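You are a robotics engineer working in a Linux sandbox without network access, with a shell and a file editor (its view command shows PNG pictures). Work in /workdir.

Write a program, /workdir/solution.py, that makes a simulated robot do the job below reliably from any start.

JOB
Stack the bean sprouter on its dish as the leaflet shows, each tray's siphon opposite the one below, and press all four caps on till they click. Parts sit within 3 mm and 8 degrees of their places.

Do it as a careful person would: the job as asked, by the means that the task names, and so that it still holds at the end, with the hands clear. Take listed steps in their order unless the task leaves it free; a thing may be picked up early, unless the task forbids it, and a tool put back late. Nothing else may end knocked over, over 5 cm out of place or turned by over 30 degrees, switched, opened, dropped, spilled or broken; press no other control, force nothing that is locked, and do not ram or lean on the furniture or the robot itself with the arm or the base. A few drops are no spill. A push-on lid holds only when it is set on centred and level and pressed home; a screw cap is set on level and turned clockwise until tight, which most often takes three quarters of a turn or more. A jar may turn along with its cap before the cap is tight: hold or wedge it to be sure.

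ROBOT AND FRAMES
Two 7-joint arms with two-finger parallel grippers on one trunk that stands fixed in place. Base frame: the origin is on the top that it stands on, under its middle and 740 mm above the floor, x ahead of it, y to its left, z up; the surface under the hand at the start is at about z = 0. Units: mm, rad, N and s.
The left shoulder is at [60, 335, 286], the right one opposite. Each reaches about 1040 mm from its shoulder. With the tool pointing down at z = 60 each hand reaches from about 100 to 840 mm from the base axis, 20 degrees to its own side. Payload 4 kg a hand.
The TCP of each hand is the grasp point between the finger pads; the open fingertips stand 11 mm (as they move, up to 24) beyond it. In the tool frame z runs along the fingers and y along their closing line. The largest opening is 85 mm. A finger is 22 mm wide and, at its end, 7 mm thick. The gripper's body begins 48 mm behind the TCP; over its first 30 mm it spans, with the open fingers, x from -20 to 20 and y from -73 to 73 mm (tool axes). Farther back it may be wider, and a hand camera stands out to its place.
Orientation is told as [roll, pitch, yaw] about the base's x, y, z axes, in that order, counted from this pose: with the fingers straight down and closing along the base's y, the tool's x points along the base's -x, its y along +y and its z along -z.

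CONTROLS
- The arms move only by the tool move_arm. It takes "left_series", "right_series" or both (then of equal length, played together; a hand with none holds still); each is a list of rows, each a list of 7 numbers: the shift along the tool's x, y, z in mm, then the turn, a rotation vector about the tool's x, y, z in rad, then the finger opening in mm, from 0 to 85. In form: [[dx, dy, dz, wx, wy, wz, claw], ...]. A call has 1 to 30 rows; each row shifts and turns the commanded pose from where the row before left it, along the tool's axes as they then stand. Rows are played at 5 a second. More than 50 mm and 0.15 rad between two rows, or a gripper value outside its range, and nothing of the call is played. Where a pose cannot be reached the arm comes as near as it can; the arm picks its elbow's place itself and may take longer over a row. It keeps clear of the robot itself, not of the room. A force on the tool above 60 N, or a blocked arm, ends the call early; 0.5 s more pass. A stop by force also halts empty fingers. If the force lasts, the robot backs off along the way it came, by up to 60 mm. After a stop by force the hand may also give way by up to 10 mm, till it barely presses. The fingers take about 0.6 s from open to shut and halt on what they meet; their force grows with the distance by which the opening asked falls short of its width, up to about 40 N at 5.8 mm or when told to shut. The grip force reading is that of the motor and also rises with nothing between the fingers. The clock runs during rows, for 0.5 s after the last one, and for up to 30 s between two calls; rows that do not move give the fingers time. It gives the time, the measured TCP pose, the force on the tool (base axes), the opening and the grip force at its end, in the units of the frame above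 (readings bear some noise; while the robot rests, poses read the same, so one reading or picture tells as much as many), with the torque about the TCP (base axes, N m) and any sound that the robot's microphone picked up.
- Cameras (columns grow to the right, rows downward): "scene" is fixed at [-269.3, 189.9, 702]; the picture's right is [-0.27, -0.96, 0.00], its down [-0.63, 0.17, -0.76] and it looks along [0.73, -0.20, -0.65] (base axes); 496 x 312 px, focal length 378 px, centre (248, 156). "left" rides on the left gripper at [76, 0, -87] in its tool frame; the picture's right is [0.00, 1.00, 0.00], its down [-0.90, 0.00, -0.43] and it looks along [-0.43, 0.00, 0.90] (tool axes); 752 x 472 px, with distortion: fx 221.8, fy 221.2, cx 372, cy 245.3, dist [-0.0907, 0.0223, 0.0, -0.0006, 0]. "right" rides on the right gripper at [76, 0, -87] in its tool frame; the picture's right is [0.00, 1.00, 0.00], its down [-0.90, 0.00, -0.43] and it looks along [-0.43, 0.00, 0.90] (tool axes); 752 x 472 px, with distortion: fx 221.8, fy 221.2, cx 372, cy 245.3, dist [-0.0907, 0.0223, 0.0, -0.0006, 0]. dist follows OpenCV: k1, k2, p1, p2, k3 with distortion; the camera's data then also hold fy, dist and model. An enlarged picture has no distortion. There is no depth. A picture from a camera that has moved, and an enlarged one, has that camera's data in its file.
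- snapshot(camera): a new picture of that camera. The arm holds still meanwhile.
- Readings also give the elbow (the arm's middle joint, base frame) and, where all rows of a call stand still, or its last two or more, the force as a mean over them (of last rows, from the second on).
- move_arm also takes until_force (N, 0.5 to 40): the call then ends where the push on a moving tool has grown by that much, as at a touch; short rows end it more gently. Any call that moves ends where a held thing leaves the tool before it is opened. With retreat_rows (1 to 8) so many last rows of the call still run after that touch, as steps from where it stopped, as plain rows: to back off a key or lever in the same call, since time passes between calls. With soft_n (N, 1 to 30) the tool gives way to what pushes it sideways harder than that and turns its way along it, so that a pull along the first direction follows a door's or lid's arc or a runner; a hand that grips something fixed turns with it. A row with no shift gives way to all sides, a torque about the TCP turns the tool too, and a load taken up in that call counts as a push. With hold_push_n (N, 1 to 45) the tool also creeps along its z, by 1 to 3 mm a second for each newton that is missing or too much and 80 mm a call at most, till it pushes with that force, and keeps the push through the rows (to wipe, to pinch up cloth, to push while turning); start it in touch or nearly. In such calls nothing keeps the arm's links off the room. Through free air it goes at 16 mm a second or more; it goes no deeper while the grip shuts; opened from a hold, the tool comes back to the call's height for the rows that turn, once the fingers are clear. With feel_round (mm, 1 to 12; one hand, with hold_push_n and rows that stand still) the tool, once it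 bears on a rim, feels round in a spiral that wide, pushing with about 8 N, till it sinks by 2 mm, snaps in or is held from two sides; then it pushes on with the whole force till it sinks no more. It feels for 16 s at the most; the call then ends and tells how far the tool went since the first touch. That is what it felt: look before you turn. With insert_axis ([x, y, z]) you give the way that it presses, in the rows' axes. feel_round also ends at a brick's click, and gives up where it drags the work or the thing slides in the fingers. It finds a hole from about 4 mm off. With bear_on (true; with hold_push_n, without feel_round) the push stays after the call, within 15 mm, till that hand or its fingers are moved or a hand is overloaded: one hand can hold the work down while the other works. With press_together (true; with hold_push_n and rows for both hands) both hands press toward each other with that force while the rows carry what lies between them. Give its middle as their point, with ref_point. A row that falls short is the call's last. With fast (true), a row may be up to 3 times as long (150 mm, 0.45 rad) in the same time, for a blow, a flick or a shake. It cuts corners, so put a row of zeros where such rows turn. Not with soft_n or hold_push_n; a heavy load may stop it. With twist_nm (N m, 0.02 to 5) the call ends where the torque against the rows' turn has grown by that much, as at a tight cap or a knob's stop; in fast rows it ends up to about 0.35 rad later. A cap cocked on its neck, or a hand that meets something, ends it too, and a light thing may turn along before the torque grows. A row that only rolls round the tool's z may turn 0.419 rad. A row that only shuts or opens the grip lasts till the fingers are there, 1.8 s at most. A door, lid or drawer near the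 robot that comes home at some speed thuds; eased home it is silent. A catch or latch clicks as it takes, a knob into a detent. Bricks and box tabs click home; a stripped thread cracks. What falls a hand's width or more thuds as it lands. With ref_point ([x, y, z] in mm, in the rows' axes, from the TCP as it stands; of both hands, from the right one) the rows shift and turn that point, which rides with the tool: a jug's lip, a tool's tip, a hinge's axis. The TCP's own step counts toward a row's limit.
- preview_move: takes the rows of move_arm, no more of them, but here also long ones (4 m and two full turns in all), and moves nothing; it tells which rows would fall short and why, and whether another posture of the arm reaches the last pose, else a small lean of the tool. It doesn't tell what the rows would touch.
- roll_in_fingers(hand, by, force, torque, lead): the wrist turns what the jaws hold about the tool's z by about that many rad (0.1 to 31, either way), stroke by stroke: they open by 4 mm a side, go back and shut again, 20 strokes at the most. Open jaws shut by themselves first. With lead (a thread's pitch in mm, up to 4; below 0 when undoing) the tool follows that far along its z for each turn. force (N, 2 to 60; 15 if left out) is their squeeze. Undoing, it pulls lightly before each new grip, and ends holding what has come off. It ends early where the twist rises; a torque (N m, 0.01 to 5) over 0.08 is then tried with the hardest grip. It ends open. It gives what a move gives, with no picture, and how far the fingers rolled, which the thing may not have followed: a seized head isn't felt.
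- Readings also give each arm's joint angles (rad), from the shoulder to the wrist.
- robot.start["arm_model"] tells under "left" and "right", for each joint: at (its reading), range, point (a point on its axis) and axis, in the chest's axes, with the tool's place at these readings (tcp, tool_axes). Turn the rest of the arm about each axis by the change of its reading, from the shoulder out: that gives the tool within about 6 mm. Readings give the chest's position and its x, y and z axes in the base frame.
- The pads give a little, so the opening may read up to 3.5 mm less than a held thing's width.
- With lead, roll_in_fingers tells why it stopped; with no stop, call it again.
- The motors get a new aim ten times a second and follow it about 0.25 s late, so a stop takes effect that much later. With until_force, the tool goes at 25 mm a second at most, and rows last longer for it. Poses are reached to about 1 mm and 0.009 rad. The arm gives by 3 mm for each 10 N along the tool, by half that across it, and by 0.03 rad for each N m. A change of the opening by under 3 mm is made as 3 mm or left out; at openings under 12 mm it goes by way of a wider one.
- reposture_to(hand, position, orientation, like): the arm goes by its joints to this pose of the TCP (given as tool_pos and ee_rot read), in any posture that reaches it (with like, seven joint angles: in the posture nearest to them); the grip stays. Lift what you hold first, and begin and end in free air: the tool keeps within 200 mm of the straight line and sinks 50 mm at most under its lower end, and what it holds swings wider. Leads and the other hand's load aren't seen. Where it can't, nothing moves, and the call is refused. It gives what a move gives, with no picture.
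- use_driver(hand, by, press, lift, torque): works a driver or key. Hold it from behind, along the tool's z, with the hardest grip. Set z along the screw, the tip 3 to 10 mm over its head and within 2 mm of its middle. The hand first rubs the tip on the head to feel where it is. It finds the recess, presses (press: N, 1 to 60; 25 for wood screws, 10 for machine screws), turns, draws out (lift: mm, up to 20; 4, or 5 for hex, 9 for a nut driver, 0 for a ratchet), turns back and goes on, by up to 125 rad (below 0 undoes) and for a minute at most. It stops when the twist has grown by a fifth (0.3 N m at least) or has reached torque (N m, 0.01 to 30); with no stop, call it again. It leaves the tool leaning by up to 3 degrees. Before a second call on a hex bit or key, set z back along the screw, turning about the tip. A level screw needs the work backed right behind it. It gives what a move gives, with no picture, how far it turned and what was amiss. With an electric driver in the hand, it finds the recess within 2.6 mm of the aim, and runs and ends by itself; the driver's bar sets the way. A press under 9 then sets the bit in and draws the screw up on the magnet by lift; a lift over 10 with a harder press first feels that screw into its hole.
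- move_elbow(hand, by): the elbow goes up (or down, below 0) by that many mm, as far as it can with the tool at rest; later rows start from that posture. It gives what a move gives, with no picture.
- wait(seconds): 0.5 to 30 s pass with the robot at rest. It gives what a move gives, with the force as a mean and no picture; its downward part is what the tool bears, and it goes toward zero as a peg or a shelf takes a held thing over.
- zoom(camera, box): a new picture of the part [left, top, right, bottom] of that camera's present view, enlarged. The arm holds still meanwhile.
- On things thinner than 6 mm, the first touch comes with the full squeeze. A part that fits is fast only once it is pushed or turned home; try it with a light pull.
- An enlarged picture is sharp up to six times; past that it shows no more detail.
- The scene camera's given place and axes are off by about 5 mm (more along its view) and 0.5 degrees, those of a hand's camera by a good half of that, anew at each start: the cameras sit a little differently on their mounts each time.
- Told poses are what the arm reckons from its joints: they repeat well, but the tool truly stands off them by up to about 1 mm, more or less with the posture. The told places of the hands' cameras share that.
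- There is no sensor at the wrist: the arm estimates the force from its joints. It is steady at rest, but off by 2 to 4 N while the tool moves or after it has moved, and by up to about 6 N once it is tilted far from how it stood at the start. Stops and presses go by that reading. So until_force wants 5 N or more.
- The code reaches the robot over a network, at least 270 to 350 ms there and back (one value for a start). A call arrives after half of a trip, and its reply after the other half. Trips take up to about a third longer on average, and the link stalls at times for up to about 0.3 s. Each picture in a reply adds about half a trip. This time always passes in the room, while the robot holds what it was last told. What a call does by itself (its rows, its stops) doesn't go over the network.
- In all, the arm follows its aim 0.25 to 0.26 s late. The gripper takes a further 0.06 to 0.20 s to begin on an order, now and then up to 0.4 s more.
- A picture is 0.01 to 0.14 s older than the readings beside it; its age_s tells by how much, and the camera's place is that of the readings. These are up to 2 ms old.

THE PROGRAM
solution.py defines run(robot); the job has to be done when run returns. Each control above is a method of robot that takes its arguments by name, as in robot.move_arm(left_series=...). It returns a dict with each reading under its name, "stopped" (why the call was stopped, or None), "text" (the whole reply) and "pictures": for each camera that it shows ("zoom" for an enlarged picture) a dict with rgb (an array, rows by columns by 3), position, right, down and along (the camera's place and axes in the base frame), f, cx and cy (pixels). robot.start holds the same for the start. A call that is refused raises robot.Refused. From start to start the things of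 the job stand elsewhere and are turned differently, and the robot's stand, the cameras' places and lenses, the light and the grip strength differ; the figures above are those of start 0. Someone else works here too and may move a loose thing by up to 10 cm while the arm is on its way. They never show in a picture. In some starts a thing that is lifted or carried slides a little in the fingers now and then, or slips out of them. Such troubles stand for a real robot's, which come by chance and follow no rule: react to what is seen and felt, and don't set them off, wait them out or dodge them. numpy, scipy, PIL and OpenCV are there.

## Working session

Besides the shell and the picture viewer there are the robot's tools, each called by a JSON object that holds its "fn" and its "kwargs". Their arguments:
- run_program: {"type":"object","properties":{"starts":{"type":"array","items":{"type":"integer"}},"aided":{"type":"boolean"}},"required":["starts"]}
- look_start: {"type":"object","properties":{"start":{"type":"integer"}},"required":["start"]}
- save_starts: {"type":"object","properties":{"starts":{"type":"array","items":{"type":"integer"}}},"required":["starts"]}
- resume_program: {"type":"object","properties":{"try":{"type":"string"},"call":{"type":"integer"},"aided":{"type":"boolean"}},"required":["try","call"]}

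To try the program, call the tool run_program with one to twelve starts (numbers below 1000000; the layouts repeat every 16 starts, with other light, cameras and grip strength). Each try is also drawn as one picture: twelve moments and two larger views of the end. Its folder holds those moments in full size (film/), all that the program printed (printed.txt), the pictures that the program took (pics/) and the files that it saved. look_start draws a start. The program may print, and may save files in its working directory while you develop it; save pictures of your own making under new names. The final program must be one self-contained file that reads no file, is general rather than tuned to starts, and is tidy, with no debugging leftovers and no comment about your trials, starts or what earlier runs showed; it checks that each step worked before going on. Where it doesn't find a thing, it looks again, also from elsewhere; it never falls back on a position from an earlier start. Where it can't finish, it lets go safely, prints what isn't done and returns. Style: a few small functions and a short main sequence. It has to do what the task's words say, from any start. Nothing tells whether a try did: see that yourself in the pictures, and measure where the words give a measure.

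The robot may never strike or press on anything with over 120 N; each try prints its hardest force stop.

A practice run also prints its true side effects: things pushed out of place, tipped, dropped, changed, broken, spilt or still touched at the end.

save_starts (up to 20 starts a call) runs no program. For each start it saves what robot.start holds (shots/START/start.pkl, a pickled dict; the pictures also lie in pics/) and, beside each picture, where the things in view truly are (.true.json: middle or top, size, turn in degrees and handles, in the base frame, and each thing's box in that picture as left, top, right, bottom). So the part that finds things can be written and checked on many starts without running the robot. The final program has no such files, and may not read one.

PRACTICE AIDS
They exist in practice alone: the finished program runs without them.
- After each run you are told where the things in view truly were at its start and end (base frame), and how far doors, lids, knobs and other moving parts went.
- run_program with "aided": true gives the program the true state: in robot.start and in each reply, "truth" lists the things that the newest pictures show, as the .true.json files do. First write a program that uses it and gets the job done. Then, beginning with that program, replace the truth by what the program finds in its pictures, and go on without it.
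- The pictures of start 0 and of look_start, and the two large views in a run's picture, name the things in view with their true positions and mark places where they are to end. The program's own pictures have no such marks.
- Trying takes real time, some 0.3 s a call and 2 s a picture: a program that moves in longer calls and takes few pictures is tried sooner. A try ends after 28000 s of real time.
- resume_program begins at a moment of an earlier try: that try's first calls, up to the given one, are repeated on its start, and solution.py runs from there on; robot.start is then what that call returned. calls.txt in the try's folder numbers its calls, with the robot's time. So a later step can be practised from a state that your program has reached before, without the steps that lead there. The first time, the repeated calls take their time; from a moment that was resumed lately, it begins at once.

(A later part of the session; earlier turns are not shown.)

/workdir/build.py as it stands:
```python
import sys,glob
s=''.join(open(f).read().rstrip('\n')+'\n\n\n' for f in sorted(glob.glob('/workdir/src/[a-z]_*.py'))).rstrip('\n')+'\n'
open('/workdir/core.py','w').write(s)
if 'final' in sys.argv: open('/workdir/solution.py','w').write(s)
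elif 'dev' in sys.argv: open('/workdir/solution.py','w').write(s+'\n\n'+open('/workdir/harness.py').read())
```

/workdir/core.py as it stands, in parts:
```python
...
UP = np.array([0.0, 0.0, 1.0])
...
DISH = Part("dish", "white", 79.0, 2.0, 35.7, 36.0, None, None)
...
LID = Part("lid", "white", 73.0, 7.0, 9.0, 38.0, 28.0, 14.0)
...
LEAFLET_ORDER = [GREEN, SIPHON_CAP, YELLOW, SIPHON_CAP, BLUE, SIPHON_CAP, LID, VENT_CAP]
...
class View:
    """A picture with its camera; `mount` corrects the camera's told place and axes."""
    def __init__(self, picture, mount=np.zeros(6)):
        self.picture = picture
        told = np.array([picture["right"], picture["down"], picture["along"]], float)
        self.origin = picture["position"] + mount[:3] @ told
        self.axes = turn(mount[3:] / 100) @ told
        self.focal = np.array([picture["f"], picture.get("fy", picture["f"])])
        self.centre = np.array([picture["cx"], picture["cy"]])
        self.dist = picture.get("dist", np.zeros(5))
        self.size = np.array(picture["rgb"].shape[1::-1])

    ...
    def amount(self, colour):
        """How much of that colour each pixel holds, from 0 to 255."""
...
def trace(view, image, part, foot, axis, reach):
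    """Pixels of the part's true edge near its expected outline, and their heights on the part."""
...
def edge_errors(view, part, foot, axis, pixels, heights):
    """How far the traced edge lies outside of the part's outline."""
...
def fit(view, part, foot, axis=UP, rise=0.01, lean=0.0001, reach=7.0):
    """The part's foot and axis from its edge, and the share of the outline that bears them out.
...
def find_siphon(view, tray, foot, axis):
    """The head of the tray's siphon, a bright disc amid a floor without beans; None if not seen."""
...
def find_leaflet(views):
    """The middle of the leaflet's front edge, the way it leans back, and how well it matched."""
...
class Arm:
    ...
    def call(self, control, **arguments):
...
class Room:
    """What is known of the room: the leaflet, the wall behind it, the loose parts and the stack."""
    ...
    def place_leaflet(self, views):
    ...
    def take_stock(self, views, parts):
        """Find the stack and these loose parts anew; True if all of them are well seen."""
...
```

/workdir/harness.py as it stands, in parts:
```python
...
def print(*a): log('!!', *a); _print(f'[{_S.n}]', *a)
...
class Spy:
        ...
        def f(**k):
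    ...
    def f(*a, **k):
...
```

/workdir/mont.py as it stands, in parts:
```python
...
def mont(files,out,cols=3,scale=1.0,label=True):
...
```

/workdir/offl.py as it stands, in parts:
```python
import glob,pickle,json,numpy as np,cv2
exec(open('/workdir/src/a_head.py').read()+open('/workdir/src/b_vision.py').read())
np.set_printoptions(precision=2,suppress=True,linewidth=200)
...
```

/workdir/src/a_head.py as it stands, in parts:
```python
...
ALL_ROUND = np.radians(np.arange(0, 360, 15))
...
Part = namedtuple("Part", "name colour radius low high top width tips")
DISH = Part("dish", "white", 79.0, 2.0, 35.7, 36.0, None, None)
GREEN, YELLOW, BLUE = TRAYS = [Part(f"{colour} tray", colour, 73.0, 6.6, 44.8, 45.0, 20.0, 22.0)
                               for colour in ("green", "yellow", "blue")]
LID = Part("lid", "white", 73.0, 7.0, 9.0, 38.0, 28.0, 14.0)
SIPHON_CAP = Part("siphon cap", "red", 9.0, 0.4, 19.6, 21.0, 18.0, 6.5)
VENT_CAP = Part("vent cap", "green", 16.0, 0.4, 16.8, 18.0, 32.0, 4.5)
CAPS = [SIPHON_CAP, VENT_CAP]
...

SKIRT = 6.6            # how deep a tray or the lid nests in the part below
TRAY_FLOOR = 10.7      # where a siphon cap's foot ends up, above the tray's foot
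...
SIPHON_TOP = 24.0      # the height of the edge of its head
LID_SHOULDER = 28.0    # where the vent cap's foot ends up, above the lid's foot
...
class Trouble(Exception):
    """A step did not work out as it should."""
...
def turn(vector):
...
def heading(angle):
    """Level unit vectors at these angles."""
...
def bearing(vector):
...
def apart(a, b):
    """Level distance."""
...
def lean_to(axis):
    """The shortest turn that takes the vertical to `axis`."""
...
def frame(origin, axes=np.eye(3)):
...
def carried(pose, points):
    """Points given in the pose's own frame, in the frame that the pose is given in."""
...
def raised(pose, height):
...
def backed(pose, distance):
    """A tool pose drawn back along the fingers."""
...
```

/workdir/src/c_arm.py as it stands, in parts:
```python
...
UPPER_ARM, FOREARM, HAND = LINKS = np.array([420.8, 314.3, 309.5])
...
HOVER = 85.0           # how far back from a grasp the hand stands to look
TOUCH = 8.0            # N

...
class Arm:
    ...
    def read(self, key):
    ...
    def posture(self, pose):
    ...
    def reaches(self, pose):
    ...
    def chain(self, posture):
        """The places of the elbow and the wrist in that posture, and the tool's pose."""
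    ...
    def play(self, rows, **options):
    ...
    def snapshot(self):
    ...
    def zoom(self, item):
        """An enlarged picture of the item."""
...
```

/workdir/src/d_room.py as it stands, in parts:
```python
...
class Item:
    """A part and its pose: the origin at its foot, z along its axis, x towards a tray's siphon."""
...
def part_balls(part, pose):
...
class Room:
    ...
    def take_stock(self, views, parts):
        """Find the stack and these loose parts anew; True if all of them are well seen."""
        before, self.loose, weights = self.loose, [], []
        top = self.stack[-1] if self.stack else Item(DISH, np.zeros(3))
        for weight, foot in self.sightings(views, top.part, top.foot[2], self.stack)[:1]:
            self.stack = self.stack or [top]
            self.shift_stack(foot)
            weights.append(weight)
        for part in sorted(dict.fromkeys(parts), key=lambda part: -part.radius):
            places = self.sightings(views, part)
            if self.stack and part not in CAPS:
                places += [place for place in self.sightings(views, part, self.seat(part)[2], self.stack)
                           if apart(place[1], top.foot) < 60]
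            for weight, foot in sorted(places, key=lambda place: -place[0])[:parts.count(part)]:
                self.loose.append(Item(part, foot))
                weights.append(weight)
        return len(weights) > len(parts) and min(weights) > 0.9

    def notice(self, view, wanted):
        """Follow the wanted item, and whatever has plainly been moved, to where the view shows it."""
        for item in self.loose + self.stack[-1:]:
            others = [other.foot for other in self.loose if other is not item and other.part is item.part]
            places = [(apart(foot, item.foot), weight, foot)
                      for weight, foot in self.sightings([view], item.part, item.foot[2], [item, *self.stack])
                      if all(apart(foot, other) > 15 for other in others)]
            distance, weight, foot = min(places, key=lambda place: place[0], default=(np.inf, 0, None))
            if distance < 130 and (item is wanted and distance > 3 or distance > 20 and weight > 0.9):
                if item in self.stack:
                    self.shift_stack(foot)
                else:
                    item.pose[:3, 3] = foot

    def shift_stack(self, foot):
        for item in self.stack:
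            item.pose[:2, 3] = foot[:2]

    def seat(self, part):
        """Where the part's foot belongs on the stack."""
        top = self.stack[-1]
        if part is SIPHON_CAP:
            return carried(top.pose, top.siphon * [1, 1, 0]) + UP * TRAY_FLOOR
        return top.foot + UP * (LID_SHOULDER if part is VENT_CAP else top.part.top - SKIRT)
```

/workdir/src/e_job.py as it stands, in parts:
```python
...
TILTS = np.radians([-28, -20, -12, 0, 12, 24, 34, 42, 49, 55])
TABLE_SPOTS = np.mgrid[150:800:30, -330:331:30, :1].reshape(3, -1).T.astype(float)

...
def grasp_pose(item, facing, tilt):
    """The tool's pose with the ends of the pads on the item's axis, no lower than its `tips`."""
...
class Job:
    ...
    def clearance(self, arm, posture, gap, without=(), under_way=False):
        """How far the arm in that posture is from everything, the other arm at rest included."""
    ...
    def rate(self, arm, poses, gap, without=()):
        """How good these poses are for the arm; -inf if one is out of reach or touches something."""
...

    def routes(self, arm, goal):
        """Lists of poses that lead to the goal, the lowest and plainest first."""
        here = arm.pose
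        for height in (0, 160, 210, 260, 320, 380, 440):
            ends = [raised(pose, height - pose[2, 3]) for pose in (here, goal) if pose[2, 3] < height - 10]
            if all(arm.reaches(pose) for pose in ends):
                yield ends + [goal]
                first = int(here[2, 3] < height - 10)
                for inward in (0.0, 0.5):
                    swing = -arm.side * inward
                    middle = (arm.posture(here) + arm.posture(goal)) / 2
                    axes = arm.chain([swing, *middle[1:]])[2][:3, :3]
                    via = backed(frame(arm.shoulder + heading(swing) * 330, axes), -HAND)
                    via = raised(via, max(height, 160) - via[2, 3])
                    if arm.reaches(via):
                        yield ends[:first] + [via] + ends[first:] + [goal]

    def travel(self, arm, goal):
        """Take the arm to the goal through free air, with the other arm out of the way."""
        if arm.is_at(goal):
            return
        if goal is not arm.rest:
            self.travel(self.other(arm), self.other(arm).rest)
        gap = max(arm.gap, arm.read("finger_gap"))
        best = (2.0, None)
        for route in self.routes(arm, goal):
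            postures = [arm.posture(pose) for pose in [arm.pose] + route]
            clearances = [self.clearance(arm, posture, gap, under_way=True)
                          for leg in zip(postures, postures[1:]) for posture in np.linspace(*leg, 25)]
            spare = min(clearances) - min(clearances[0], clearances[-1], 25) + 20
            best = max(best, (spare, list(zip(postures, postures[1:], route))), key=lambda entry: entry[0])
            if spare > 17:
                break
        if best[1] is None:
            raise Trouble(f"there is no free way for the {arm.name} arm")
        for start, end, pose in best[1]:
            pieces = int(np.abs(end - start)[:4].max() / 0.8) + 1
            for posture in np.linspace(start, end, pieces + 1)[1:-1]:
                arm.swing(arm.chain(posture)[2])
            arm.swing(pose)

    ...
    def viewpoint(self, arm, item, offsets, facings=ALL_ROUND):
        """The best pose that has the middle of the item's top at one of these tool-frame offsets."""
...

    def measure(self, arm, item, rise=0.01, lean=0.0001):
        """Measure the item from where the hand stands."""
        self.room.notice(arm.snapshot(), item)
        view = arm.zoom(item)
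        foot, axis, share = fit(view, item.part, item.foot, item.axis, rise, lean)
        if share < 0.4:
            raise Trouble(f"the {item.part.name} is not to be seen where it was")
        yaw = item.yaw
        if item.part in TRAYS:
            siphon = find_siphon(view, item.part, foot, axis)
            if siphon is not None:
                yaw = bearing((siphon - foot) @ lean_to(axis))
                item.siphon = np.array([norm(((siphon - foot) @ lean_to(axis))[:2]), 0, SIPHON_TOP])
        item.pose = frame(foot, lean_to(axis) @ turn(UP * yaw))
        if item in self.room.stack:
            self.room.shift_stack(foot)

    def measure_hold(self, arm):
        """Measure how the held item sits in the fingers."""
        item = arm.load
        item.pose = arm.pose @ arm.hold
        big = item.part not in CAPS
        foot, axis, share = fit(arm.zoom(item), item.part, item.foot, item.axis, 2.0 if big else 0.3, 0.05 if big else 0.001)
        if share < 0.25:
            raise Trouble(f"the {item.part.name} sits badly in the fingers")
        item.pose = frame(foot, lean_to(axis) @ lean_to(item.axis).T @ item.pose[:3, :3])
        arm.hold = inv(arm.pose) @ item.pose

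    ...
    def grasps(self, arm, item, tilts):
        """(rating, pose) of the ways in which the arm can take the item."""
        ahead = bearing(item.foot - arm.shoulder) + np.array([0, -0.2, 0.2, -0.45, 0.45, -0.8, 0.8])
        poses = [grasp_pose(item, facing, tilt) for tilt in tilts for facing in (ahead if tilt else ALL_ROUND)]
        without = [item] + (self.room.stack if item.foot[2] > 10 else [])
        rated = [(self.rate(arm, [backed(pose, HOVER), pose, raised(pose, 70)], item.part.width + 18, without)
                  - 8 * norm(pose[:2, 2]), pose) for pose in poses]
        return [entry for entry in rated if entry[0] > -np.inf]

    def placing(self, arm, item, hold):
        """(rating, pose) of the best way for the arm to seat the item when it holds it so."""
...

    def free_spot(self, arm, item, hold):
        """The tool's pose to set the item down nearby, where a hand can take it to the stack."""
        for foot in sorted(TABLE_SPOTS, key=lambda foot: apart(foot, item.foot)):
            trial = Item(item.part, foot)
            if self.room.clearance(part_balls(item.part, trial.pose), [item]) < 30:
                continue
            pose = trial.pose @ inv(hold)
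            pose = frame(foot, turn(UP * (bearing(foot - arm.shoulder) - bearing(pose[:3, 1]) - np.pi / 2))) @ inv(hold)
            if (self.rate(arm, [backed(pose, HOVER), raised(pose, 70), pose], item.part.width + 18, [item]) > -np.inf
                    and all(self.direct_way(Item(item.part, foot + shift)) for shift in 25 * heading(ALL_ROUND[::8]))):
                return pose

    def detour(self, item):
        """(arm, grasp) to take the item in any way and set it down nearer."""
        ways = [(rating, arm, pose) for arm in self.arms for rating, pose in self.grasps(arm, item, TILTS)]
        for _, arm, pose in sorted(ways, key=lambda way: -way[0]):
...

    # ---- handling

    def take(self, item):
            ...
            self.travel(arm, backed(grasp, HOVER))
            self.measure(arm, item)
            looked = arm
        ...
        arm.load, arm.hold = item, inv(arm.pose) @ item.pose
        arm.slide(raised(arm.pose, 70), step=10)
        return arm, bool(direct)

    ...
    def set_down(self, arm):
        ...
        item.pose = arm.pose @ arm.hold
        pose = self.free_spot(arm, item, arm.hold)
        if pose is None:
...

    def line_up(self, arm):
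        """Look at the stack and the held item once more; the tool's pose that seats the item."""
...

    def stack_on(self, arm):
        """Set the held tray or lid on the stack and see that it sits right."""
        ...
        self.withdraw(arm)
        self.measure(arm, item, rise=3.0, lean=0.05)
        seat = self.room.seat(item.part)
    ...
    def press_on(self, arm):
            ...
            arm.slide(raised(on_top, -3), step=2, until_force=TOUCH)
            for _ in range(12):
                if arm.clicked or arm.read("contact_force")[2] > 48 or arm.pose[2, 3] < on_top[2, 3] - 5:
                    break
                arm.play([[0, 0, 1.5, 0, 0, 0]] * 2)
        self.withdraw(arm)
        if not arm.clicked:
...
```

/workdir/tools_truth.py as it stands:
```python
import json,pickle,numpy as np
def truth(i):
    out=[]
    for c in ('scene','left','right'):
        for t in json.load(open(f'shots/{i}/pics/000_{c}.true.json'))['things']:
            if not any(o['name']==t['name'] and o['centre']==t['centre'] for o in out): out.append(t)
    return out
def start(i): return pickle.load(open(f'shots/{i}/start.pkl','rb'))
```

```bash
cd /workdir; sed -n 1,22p runs/012_start2/log.txt | cut -c1-420 | sed -e 's/j35.*//' | grep -v zoom; ls runs/012_start2/pics | grep png | head -20 | tr '\n' ' '; cat > t9.py <<'E'
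from mock import *
import json
def load(f):
    p={k:np.array(v) if isinstance(v,list) else v for k,v in json.load(open(f[:-4]+'.json')).items()};p['rgb']=cv2.imread(f)[...,::-1].copy();return p
if __name__=='__main__':
    fs=[f for f in sorted(glob.glob('runs/012_start2/pics/*.png')) if '000_' not in f and 'zoom' not in f][:6];print(fs)
    views=[View(load(f)) for f in fs];print(find_leaflet(views))
    r=Room();r.place_leaflet(views);print(r.take_stock(views,list(LEAFLET_ORDER)),[(i.part.name,i.foot) for i in r.stack+r.loose])
    from mont import mont;mont(fs,'pics/m.png',3,.7)
E
python3 t9.py
```

```text
  1 t1 move l [409.6, 210.7, 400.8] [-0.   -0.01  0.  ] 
  2 t3 move r [416.3, -195.5, 400.7] [ 0. -0.  0.] 
  3 snapshot left  
  4 snapshot right  
  5 t8 repo l [430.1, 230.1, 399.8] [0.   0.   1.57] 
  6 snapshot left  
  7 t14 repo l [399.7, 270.5, 400.0] [ 0.   -0.    3.14] 
  8 snapshot left  
  9 t19 repo r [429.5, -229.9, 399.9] [-0.   -0.   -1.57] 
  10 snapshot right  
  11 t25 repo r [400.0, -269.4, 400.2] [ 0.    0.   -3.14] 
  12 snapshot right  
> survey 
  13 snapshot left  
  14 snapshot right  
  15 t35 repo r [449.9, -319.9, 640.5] [-0.    0.78  3.14] 
  16 t41 repo l [430.2, 199.6, 400.0] [ 0.    0.   -1.57] 
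  17 snapshot left  
  18 t48 repo l [449.9, 320.0, 640.0] [ 0.    0.78 -3.14] 
  19 t54 repo r [430.4, -200.3, 399.5] [-0.    0.    1.57] 
  20 snapshot right  
  stock [('dish', [496.0, 66.0, 0.0]), ('green tray', [196.0, 87.0, 0.0]), ('yellow tray', [201.0, -146.0, 0.0]), ('blue tray', [720.0, -127.0, 0.0]), ('lid', [498.0, 57.0, 29.0]), ('vent cap', [844.0, -79.0, 0.0]), ('siphon cap', [400.0, -157.0, 0.0]), ('siphon cap', [447.0, -146.0, 0.0]), ('siphon cap', [767.0, 46.0, 0.0])]
000_left.png 000_right.png 000_scene.png 003_left.png 004_right.png 007_left.png 010_left.png 013_right.png 016_right.png 017_left.png 018_right.png 023_left.png 028_right.png 034_left.png 035_zoom.png 038_zoom.png 041_zoom.png 044_zoom.png 046_zoom.png 053_right.png ['runs/012_start2/pics/003_left.png', 'runs/012_start2/pics/004_right.png', 'runs/012_start2/pics/007_left.png', 'runs/012_start2/pics/010_left.png', 'runs/012_start2/pics/013_right.png', 'runs/012_start2/pics/016_right.png']
(array([ 480., -240.,    0.]), np.float64(4.6774823953448035), np.float64(0.4274921720761708))
False [('dish', array([496.24,  65.71,   0.  ])), ('green tray', array([196.42,  87.45,   0.  ])), ('yellow tray', array([ 200.7 , -146.15,    0.  ])), ('blue tray', array([ 719.94, -126.74,    0.  ])), ('lid', array([726.1 , 186.22,   0.  ])), ('vent cap', array([844.41, -79.45,   0.  ])), ('siphon cap', array([ 400.06, -157.05,    0.  ])), ('siphon cap', array([ 447.2 , -146.45,    0.  ])), ('siphon cap', array([767.36,  45.78,   0.  ]))]
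```

View /workdir/pics/m.png

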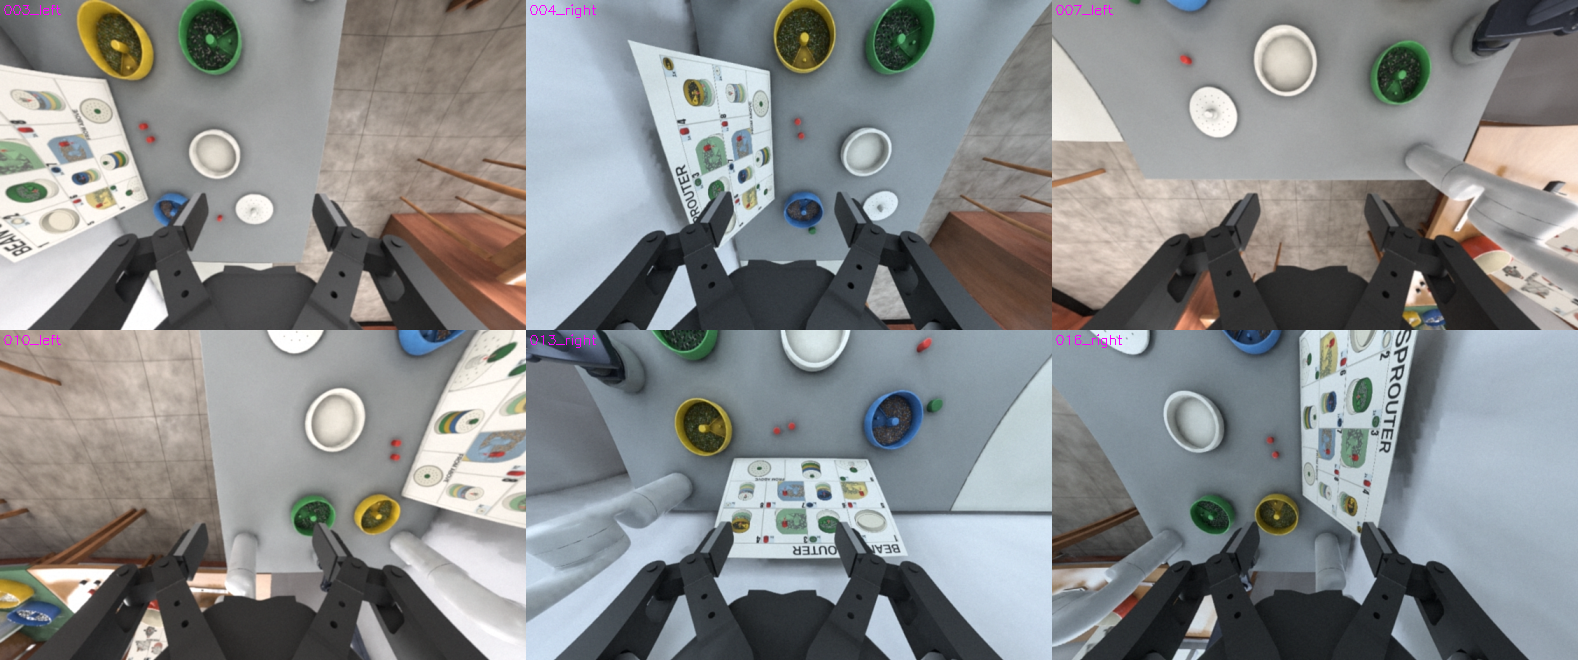

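```bash
cd /workdir; cat > showfit.py <<'E'
"""showfit.py run_dir call [call...] : draw the fits of these calls"""
import sys,glob,json,pickle
from core import *
from mont import mont
np.set_printoptions(precision=2,suppress=True,linewidth=200)
def load(f):
    p={k:np.array(v) if isinstance(v,list) else v for k,v in json.load(open(f[:-4]+'.json')).items()};p['rgb']=cv2.imread(f)[...,::-1].copy();return p
PARTS={p.name:p for p in [DISH,*LEAFLET_ORDER]}
def fits(d):
    metas=[(f,json.load(open(f[:-4]+'.json'))) for f in sorted(glob.glob(d+'/pics/*_zoom.png'))]
    for e in pickle.load(open(d+'/fits.pkl','rb')):
        c=[f for f,m in metas if np.allclose(m['position'],e['pic']['position'],atol=.02) and abs(m['cx']-e['pic']['cx'])<.02 and abs(m['f']-e['pic']['f'])<.02]
        if c: e['file']=c[0];yield e
def view(e):
    v=View(load(e['file']));v.origin,v.axes=e['origin'],e['axes'];return v
def draw(v,part,foot,axis):
    im=v.picture['rgb'][...,::-1].copy()
    px,h=trace(v,v.amount(part.colour),part,foot,axis,1.5);er=edge_errors(v,part,foot,axis,px,h) if len(px) else []
    for p,x in zip(px,er): cv2.circle(im,tuple(int(round(q)) for q in p),2,(255,0,255) if abs(x)<.5 else (255,255,0),-1)
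    return im
if __name__=='__main__':
    ims=[]
    for e in fits(sys.argv[1]):
        if str(e['n']) in sys.argv[2:]:
            ims.append(draw(view(e),PARTS[e['part']],*e['out'][:2]));cv2.putText(ims[-1],str(e['n']),(5,20),0,.7,(255,0,255),2);print(e['n'],e['file'])
    mont(ims,'pics/m.png',3 if len(ims)>4 else 2,.7 if len(ims)>4 else .9)
E
python3 showfit.py runs/012_start8 196 178 54 52 74 227
```

```text
52 runs/012_start8/pics/069_zoom.png
54 runs/012_start8/pics/072_zoom.png
74 runs/012_start8/pics/096_zoom.png
178 runs/012_start8/pics/214_zoom.png
196 runs/012_start8/pics/234_zoom.png
227 runs/012_start8/pics/267_zoom.png
```

View /workdir/pics/m.png

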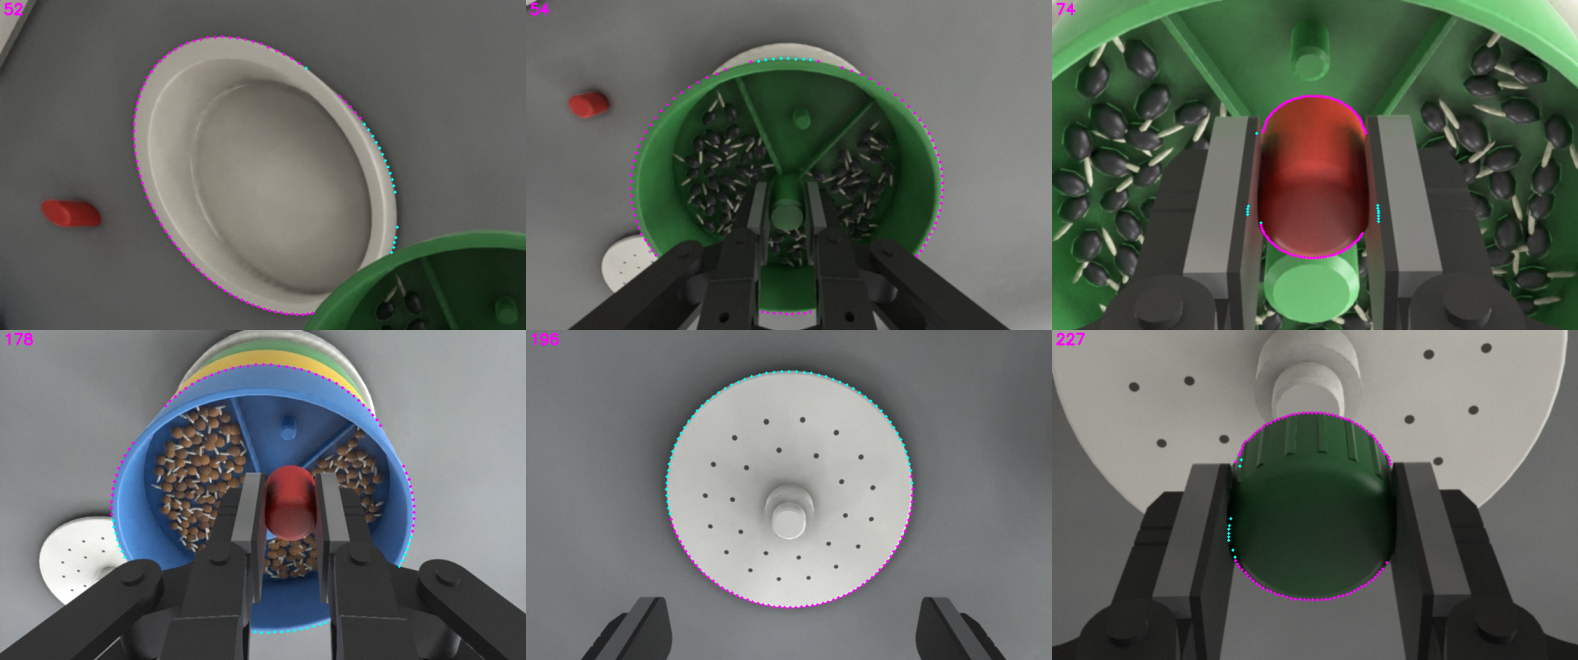

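```bash
cd /workdir; cat > t10.py <<'E'
from showfit import *
for e in fits('runs/012_start8'):
    if e['n']<40: continue
    v=view(e);part=PARTS[e['part']]
    if part is LID: part=part._replace(high=10.3)
    f0=e['args'][0]
    f,a,s=fit(v,part,f0,UP,3.0,0.0001)
    f2,a2,s2=fit(v,part,f0,UP,3.0,0.1)
    px,h=trace(v,v.amount(part.colour),part,f,a,1.5);er=edge_errors(v,part,f,a,px,h);lo=h==part.low
    print(e['n'],part.name,e['out'][0],'| %s %.2f | %s %s %.2f'%(f,s,f2,np.degrees(a2[:2]),s2),'low',lo.sum(),np.median(er[lo]).round(2) if lo.any() else '', 'high',np.median(er[~lo]).round(2))
E
python3 t10.py
```

```text
44 green tray [ 356.89 -208.31    0.  ] | [ 356.9  -208.33    0.07] 1.00 | [ 356.94 -208.24    0.  ] [-0.2  -0.25] 1.00 low 0  high 0.0
52 dish [415.7   67.91  -0.  ] | [415.81  68.05  -0.15] 0.66 | [416.75  68.83  -0.54] [1.2  0.55] 0.76 low 28 -1.04 high 0.02
54 green tray [414.68  67.58  69.48] | [414.72  67.57  69.66] 0.62 | [414.68  67.58  69.48] [ 0.42 -0.12] 0.62 low 12 -0.59 high 0.02
61 green tray [416.14  67.79  29.37] | [416.18  67.76  29.43] 1.00 | [416.14  67.79  29.37] [ 0.09 -0.14] 1.00 low 8 -0.09 high 0.0
64 siphon cap [504.61 207.62  -0.  ] | [503.94 207.65  -1.61] 1.00 | [503.95 207.68  -1.6 ] [-0.   -0.16] 1.00 low 55 0.0 high -0.0
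72 green tray [416.28  67.84  29.39] | [416.18  67.91  29.12] 0.75 | [416.16  67.94  29.06] [ 0.04 -0.1 ] 0.75 low 35 -0.01 high -0.0
74 siphon cap [453.72  45.02  79.38] | [453.67  45.04  79.28] 0.82 | [456.19  43.57  85.89] [10.14 -5.68] 0.86 low 55 -0.0 high 0.03
92 yellow tray [ 564.92 -293.21    0.01] | [ 565.29 -293.21    0.48] 0.97 | [ 565.15 -293.22    0.3 ] [0.33 0.04] 0.98 low 13 -0.28 high 0.0
95 yellow tray [ 565.22 -293.      0.02] | [ 565.3  -292.94    0.26] 1.00 | [ 565.18 -293.02    0.07] [0.26 0.17] 1.00 low 5 -0.02 high -0.0
103 green tray [416.67  67.28  29.39] | [416.45  67.64  28.92] 0.85 | [416.48  67.56  29.06] [-0.01  0.27] 0.85 low 27 -0.04 high 0.01
105 yellow tray [415.91  66.08 108.16] | [415.91  66.03 108.23] 0.68 | [415.9   66.08 108.16] [ 0.21 -0.15] 0.68 low 2 0.12 high -0.0
112 yellow tray [416.95  67.78  67.04] | [416.94  67.65  67.22] 1.00 | [416.95  67.78  67.04] [-0.03 -0.3 ] 1.00 low 5 0.2 high -0.01
116 siphon cap [ 457.64 -335.3    -0.  ] | [ 458.21 -334.64   -2.34] 1.00 | [ 458.22 -334.67   -2.25] [-0.15  0.05] 1.00 low 55 0.0 high -0.01
125 yellow tray [416.79  67.65  67.78] | [417.03  67.73  67.21] 0.88 | [416.99  67.8   67.12] [ 0.15 -0.31] 0.88 low 0  high 0.0
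127 siphon cap [377.38  90.32 118.33] | [377.38  90.33 118.3 ] 0.72 | [379.32  88.33 124.9 ] [ 8.12 -7.27] 0.83 low 55 -0.0 high 0.04
146 blue tray [565.26 403.1    0.01] | [565.48 403.13   0.34] 0.99 | [565.33 403.12   0.13] [0.41 0.04] 0.99 low 13 -0.14 high 0.01
155 yellow tray [418.71  68.25  67.77] | [418.35  68.11  67.27] 0.86 | [418.19  68.08  67.02] [0.38 0.15] 0.86 low 28 0.06 high -0.04
157 blue tray [418.61  68.29 146.47] | [418.61  68.24 146.6 ] 0.68 | [418.61  68.29 146.47] [-0.18 -0.3 ] 0.68 low 11 -0.21 high 0.01
164 blue tray [418.98  67.1  105.32] | [418.92  67.07 105.41] 1.00 | [418.98  67.1  105.32] [-0.2  -0.11] 1.00 low 8 0.02 high -0.0
169 siphon cap [ 355.6  -436.07   -0.  ] | [ 355.02 -435.89   -1.63] 1.00 | [ 355.19 -435.93   -0.96] [ 0.45 -0.2 ] 1.00 low 55 0.01 high -0.0
178 blue tray [418.43  66.89 106.17] | [418.23  66.95 105.06] 0.70 | [418.25  66.91 105.11] [-0.04  0.17] 0.70 low 35 -0.04 high 0.01
180 siphon cap [455.87  42.56 156.22] | [455.82  42.58 156.11] 0.77 | [459.18  41.78 163.91] [12.14 -2.75] 0.79 low 55 0.01 high -0.04
196 lid [296.37 273.66   0.01] | [297.5  274.03   0.25] 1.00 | [297.53 274.07   0.01] [0.37 0.2 ] 1.00 low 0  high -0.0
203 blue tray [420.07  67.57 106.16] | [420.3   66.29 104.86] 0.90 | [420.28  66.46 105.12] [-0.04 -0.38] 0.90 low 31 -0.09 high 0.01
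205 lid [420.94  66.63 186.35] | [420.85  66.6  185.24] 0.82 | [420.93  66.63 185.05] [ 0.38 -0.02] 0.82 low 0  high -0.02
212 lid [420.69  67.86 144.57] | [420.65  67.83 143.46] 1.00 | [420.68  67.86 143.28] [0.34 0.03] 1.00 low 0  high -0.0
216 vent cap [441.77 527.42  -0.  ] | [441.5  527.26  -0.73] 0.98 | [441.49 527.33  -0.14] [1.62 0.62] 0.98 low 51 -0.01 high -0.02
225 lid [420.56  67.79 144.56] | [420.55  67.79 143.22] 0.74 | [420.55  67.79 143.12] [ 0.25 -0.14] 0.74 low 11 -0.07 high 0.0
227 vent cap [419.82  67.   212.04] | [419.76  67.04 211.93] 0.77 | [419.92  67.47 211.99] [-1.55 -4.62] 0.84 low 51 -0.0 high -0.04
```

```bash
cd /workdir; cat > ed.py <<'E'
def sub(f,*pairs):
    f='/workdir/src/'+f;s=open(f).read()
    for a,b in zip(pairs[::2],pairs[1::2]):
        assert s.count(a)==1,(s.count(a),a)
        s=s.replace(a,b)
    open(f,'w').write(s)
def block(f,start,end,new):
    f='/workdir/src/'+f;s=open(f).read();a=s.index(start);b=s.index(end,a+1) if end else len(s)
    open(f,'w').write(s[:a]+new+s[b:])
E
python3 - <<'E'
from ed import *
sub('a_head.py','"white", 79.0, 2.0,','"white", 79.0, 4.5,','73.0, 7.0, 9.0, 38.0','73.0, 7.0, 10.3, 38.0','"red", 9.0,','"red", 8.9,','SKIRT = 6.6 ','SKIRT = 6.9 ')
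sub('d_room.py','''        before, self.loose, weights = self.loose, [], []''','''        self.loose, weights = [], []''',
'if self.stack and part not in CAPS:','if self.stack and part is parts[0] and part not in CAPS:')
block('d_room.py','    def shift_stack(',None,'''    def shift_stack(self, foot):
        """The stack's top is seen there: it has play in its nest, but past that all has moved."""
        shift = (foot - self.stack[-1].foot) * [1, 1, 0]
        for item in self.stack if norm(shift) > 3.5 else self.stack[-1:]:
            item.pose[:3, 3] += shift

    def seat(self, part):
        """Where the part's foot belongs on the stack; trays and lid keep to the dish's axis."""
        top = self.stack[-1]
        if part is SIPHON_CAP:
            return carried(top.pose, top.siphon * [1, 1, 0]) + UP * TRAY_FLOOR
        if part is VENT_CAP:
            return top.foot + UP * LID_SHOULDER
        astray = (self.stack[0].foot - top.foot) * [1, 1, 0]
        return top.foot + astray / max(1.0, norm(astray)) + UP * (top.part.top - SKIRT)
''')
sub('d_room.py',"if distance < 130 and (item is wanted and distance > 3 or distance > 20 and weight > 0.9):","if distance < 130 and (item is wanted and distance > 4 or distance > 20 and weight > 0.9):")
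block('e_job.py','    def routes(','    def travel(','''    def routes(self, arm, goal):
        """Lists of poses that lead to the goal, the plainest and lowest first."""
        here = arm.pose
        middle = (arm.posture(here) + arm.posture(goal)) / 2
        for swing in (None, 0.0, -0.5 * arm.side):
            for height in (0, 160, 210, 260, 320, 380, 440):
                first, last = ([raised(pose, height - pose[2, 3])] * int(pose[2, 3] < height - 10)
                               for pose in (here, goal))
                if swing is not None:
                    wrist = frame(arm.shoulder + heading(swing) * 330, arm.chain([swing, *middle[1:]])[2][:3, :3])
                    via = backed(wrist, -HAND)
                    first.append(raised(via, max(height, 160) - via[2, 3]))
                if all(arm.reaches(pose) for pose in first + last):
                    yield first + last + [goal]

''')
block('e_job.py','    def measure(self','    def measure_hold(','''    def measure(self, arm, item):
        """Measure the item from where the hand stands."""
        self.room.notice(arm.snapshot(), item)
        view, seated = arm.zoom(item), item in self.room.stack
        freedom = (0.01, 0.0001) if item.part in CAPS else (2.0, 0.0001 if seated else 0.05)
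        foot, axis, share = fit(view, item.part, item.foot, item.axis, *freedom)
        if share < 0.4:
            raise Trouble(f"the {item.part.name} is not to be seen where it was")
        yaw = item.yaw
        siphon = find_siphon(view, item.part, foot, axis) if item.part in TRAYS else None
        if siphon is not None:
            local = (siphon - foot) @ lean_to(axis)
            yaw, item.siphon = bearing(local), np.array([norm(local[:2]), 0, SIPHON_TOP])
        if seated:
            self.room.shift_stack(foot)
            foot = item.foot
        elif abs(foot[2]) < 2.5 and norm(axis[:2]) < 0.025:
            foot, axis = foot * [1, 1, 0], UP
        item.pose = frame(foot, lean_to(axis) @ turn(UP * yaw))

''')
block('e_job.py','    def free_spot(','    # ---- handling','''    def handy_spots(self, item):
        """Free places on the table, the nearest first, from which a hand can take the item to the stack."""
        trial = Item(item.part, np.zeros(3))
        hold = inv(grasp_pose(trial, 0.0, 0.0))
        arms = [arm for arm in self.arms if self.placing(arm, trial, hold)[0] > -np.inf]

        def handy(arm, foot):
            poses = [grasp_pose(Item(item.part, foot), facing, 0.0) for facing in ALL_ROUND[::3]]
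            return 300 < apart(foot, arm.shoulder) < 675 and 4 <= sum(
                self.rate(arm, [backed(pose, HOVER), pose], item.part.width + 30, [item]) > -np.inf for pose in poses)

        return [foot for foot in sorted(TABLE_SPOTS, key=lambda foot: apart(foot, item.foot))
                if self.room.clearance(part_balls(item.part, frame(foot)), [item]) > 25
                and any(handy(arm, foot) for arm in arms)]

    def setting_down(self, arm, item, hold, spots):
        """The tool's pose that sets the item on the first of the spots within the arm's reach."""
        for foot in spots:
            yaw = bearing(foot - arm.shoulder) - bearing(hold[1, :3]) - np.pi / 2
            pose = frame(foot, turn(UP * yaw)) @ inv(hold)
            if self.rate(arm, [backed(pose, HOVER), raised(pose, LIFT), pose], item.part.width + 18, [item]) > -np.inf:
                return pose

    def detour(self, item):
        """(arm, grasp) to take the item in any way and set it down nearer."""
        spots = self.handy_spots(item)
        ways = [(rating, arm, pose) for arm in self.arms for rating, pose in self.grasps(arm, item, TILTS)]
        for _, arm, pose in sorted(ways, key=lambda way: -way[0])[:30]:
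            if self.setting_down(arm, item, inv(pose) @ item.pose, spots) is not None:
                return arm, pose
        raise Trouble(f"no hand can get at the {item.part.name}")

''')
sub('e_job.py',"pose = self.free_spot(arm, item, arm.hold)","pose = self.setting_down(arm, item, arm.hold, self.handy_spots(item))",
"self.measure(arm, item, rise=3.0, lean=0.05)","self.measure(arm, item)",
"TABLE_SPOTS = np.mgrid[150:800:30, -330:331:30, :1]","TABLE_SPOTS = np.mgrid[150:800:33, -330:331:33, :1]")
s=open('src/e_job.py').read().replace('raised(pose, 70)','raised(pose, LIFT)').replace('raised(arm.pose, 70)','raised(arm.pose, LIFT)');open('src/e_job.py','w').write(s)
sub('c_arm.py','TOUCH = 8.0 ','LIFT = 70.0            # how far a part is lifted before it is carried\nTOUCH = 8.0 ')
block('e_job.py','    def line_up(','    def stack_on(','''    def over_seat(self, arm):
        """The tool's pose that seats the held item."""
        rating, pose = self.placing(arm, arm.load, arm.hold)
        if rating == -np.inf:
            raise Trouble(f"the {arm.name} hand cannot seat the {arm.load.part.name}")
        return pose

    def line_up(self, arm):
        """Look at the stack and the held item once more; the tool's pose that seats the item."""
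        top, view = self.room.stack[-1], raised(self.over_seat(arm), 50)
        if arm.load.part not in CAPS:
            beside = [(90, 145, 140), (90, -145, 140)]
            view = self.viewpoint(arm, top, beside, [bearing(view[:3, 0])])
            view = self.viewpoint(arm, top, beside) if view is None else view
            if view is None:
                raise Trouble("there is no place from which to see the stack")
        self.travel(arm, view)
        self.measure(arm, top)
        self.travel(arm, raised(self.over_seat(arm), 50))
        self.measure_hold(arm)
        return self.over_seat(arm)

''')
sub('e_job.py','''            for _ in range(12):
                if arm.clicked or arm.read("contact_force")[2] > 48 or arm.pose[2, 3] < on_top[2, 3] - 5:
                    break
                arm.play([[0, 0, 1.5, 0, 0, 0]] * 2)
''','''            # Under load the arm would creep away from its shoulder and drag the tray along.
            step = np.r_[3 * (0.085 * heading(bearing(arm.shoulder - item.foot)) - UP) @ on_top[:3, :3], 0, 0, 0]
            steps = 0
            while not arm.clicked and arm.read("contact_force")[2] < 48 and arm.pose[2, 3] > on_top[2, 3] - 5:
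                arm.play([step / 2] * 2)
                steps += 1
            arm.play([-step] * (steps + 1))
''')
E
python3 build.py; time python3 mock.py 0 1 2 3 6 7 12 15 19 28 | cut -c1-300
```

```text
layout 0 stock True 8 [511.23 -62.2    0.  ] G5 G5 [blue t r 12 [ 743. -136.]>[447. 132.]] [siphon l 49 [930. -57.]>[711. 297.]] [vent c r 34 [ 907. -192.]>[ 711. -165.]] calls 169 sim 461 cpu 12
layout 1 stock True 8 [480.5   45.46   0.  ] G5 G5 [green  r 12 [726. -83.]>[678. -99.]] [yellow l 12 [760. 225.]>[678.  66.]] [siphon l 34 [880.  78.]>[711. 165.]] [siphon r 24 [ 874. -149.]>[ 711. -165.]] calls 178 sim 471 cpu 12
layout 2 stock True 8 [496.92  66.7    0.  ] G5 G5 [siphon l 12 [774.  42.]>[678.  66.]] [vent c r 24 [858. -83.]>[ 711. -165.]] calls 157 sim 431 cpu 10
layout 3 stock True 8 [201.65 146.14   0.  ] G5 G5 [siphon l 0 [ 233. -228.]>[ 315. -165.]] [siphon l 12 [240. 529.]>[348. 264.]] [lid r 12 [252. 356.]>[348.  33.]] calls 181 sim 479 cpu 8
layout 6 stock False 8 [185.45 -88.75   0.  ] G5 G5 [siphon r 0 [107.  72.]>[183.  33.]] [vent c l 12 [286. 358.]>[282. 297.]] calls 175 sim 480 cpu 7
layout 7 stock True 8 [450.79 -50.47   0.  ] G5 G5 [blue t r 24 [ 862. -212.]>[480. 132.]] [siphon r 55 [955.  67.]>[711. 297.]] calls 152 sim 408 cpu 7
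layout 12 stock True 8 [482.92 -96.16   0.  ] G5 G5 [green  r 49 [973. -62.]>[ 711. -231.]] [yellow l 12 [709. -49.]>[678. -66.]] [siphon l 55 [1007.  153.]>[678. 132.]] calls 169 sim 445 cpu 7
layout 15 stock False 8 [506.19   3.3    0.  ] G5 G5 [green  r 12 [727. -96.]>[678. -99.]] [yellow l 49 [913. 226.]>[678.  66.]] [siphon l 42 [903.  14.]>[678.  99.]] calls 173 sim 464 cpu 8
layout 19 stock True 8 [201.65 146.14   0.  ] G5 G5 [green  l 0 [157. -98.]>[150. -33.]] [siphon l 12 [232. 522.]>[348. 132.]] [blue t l 0 [534. 465.]>[348.  33.]] [lid l 20 [229. 406.]>[315.  33.]] calls 197 sim 528 cpu 8
layout 28 stock True 8 [482.92 -96.16   0.  ] G5 G5 Trouble: no hand can get at the green tray.
Trouble: no hand can get at the green tray.
Trouble: no hand can get at the green tray.
Trouble: no hand can get at the green tray.
Trouble: no hand can get at the green tray.
FAIL the green tray could not be put on
calls 15 sim 80 cpu 2
real	1m43.330s
user	1m41.710s
sys	0m2.289s
```

```bash
cd /workdir; python3 build.py dev
```

```text
(no output)
```

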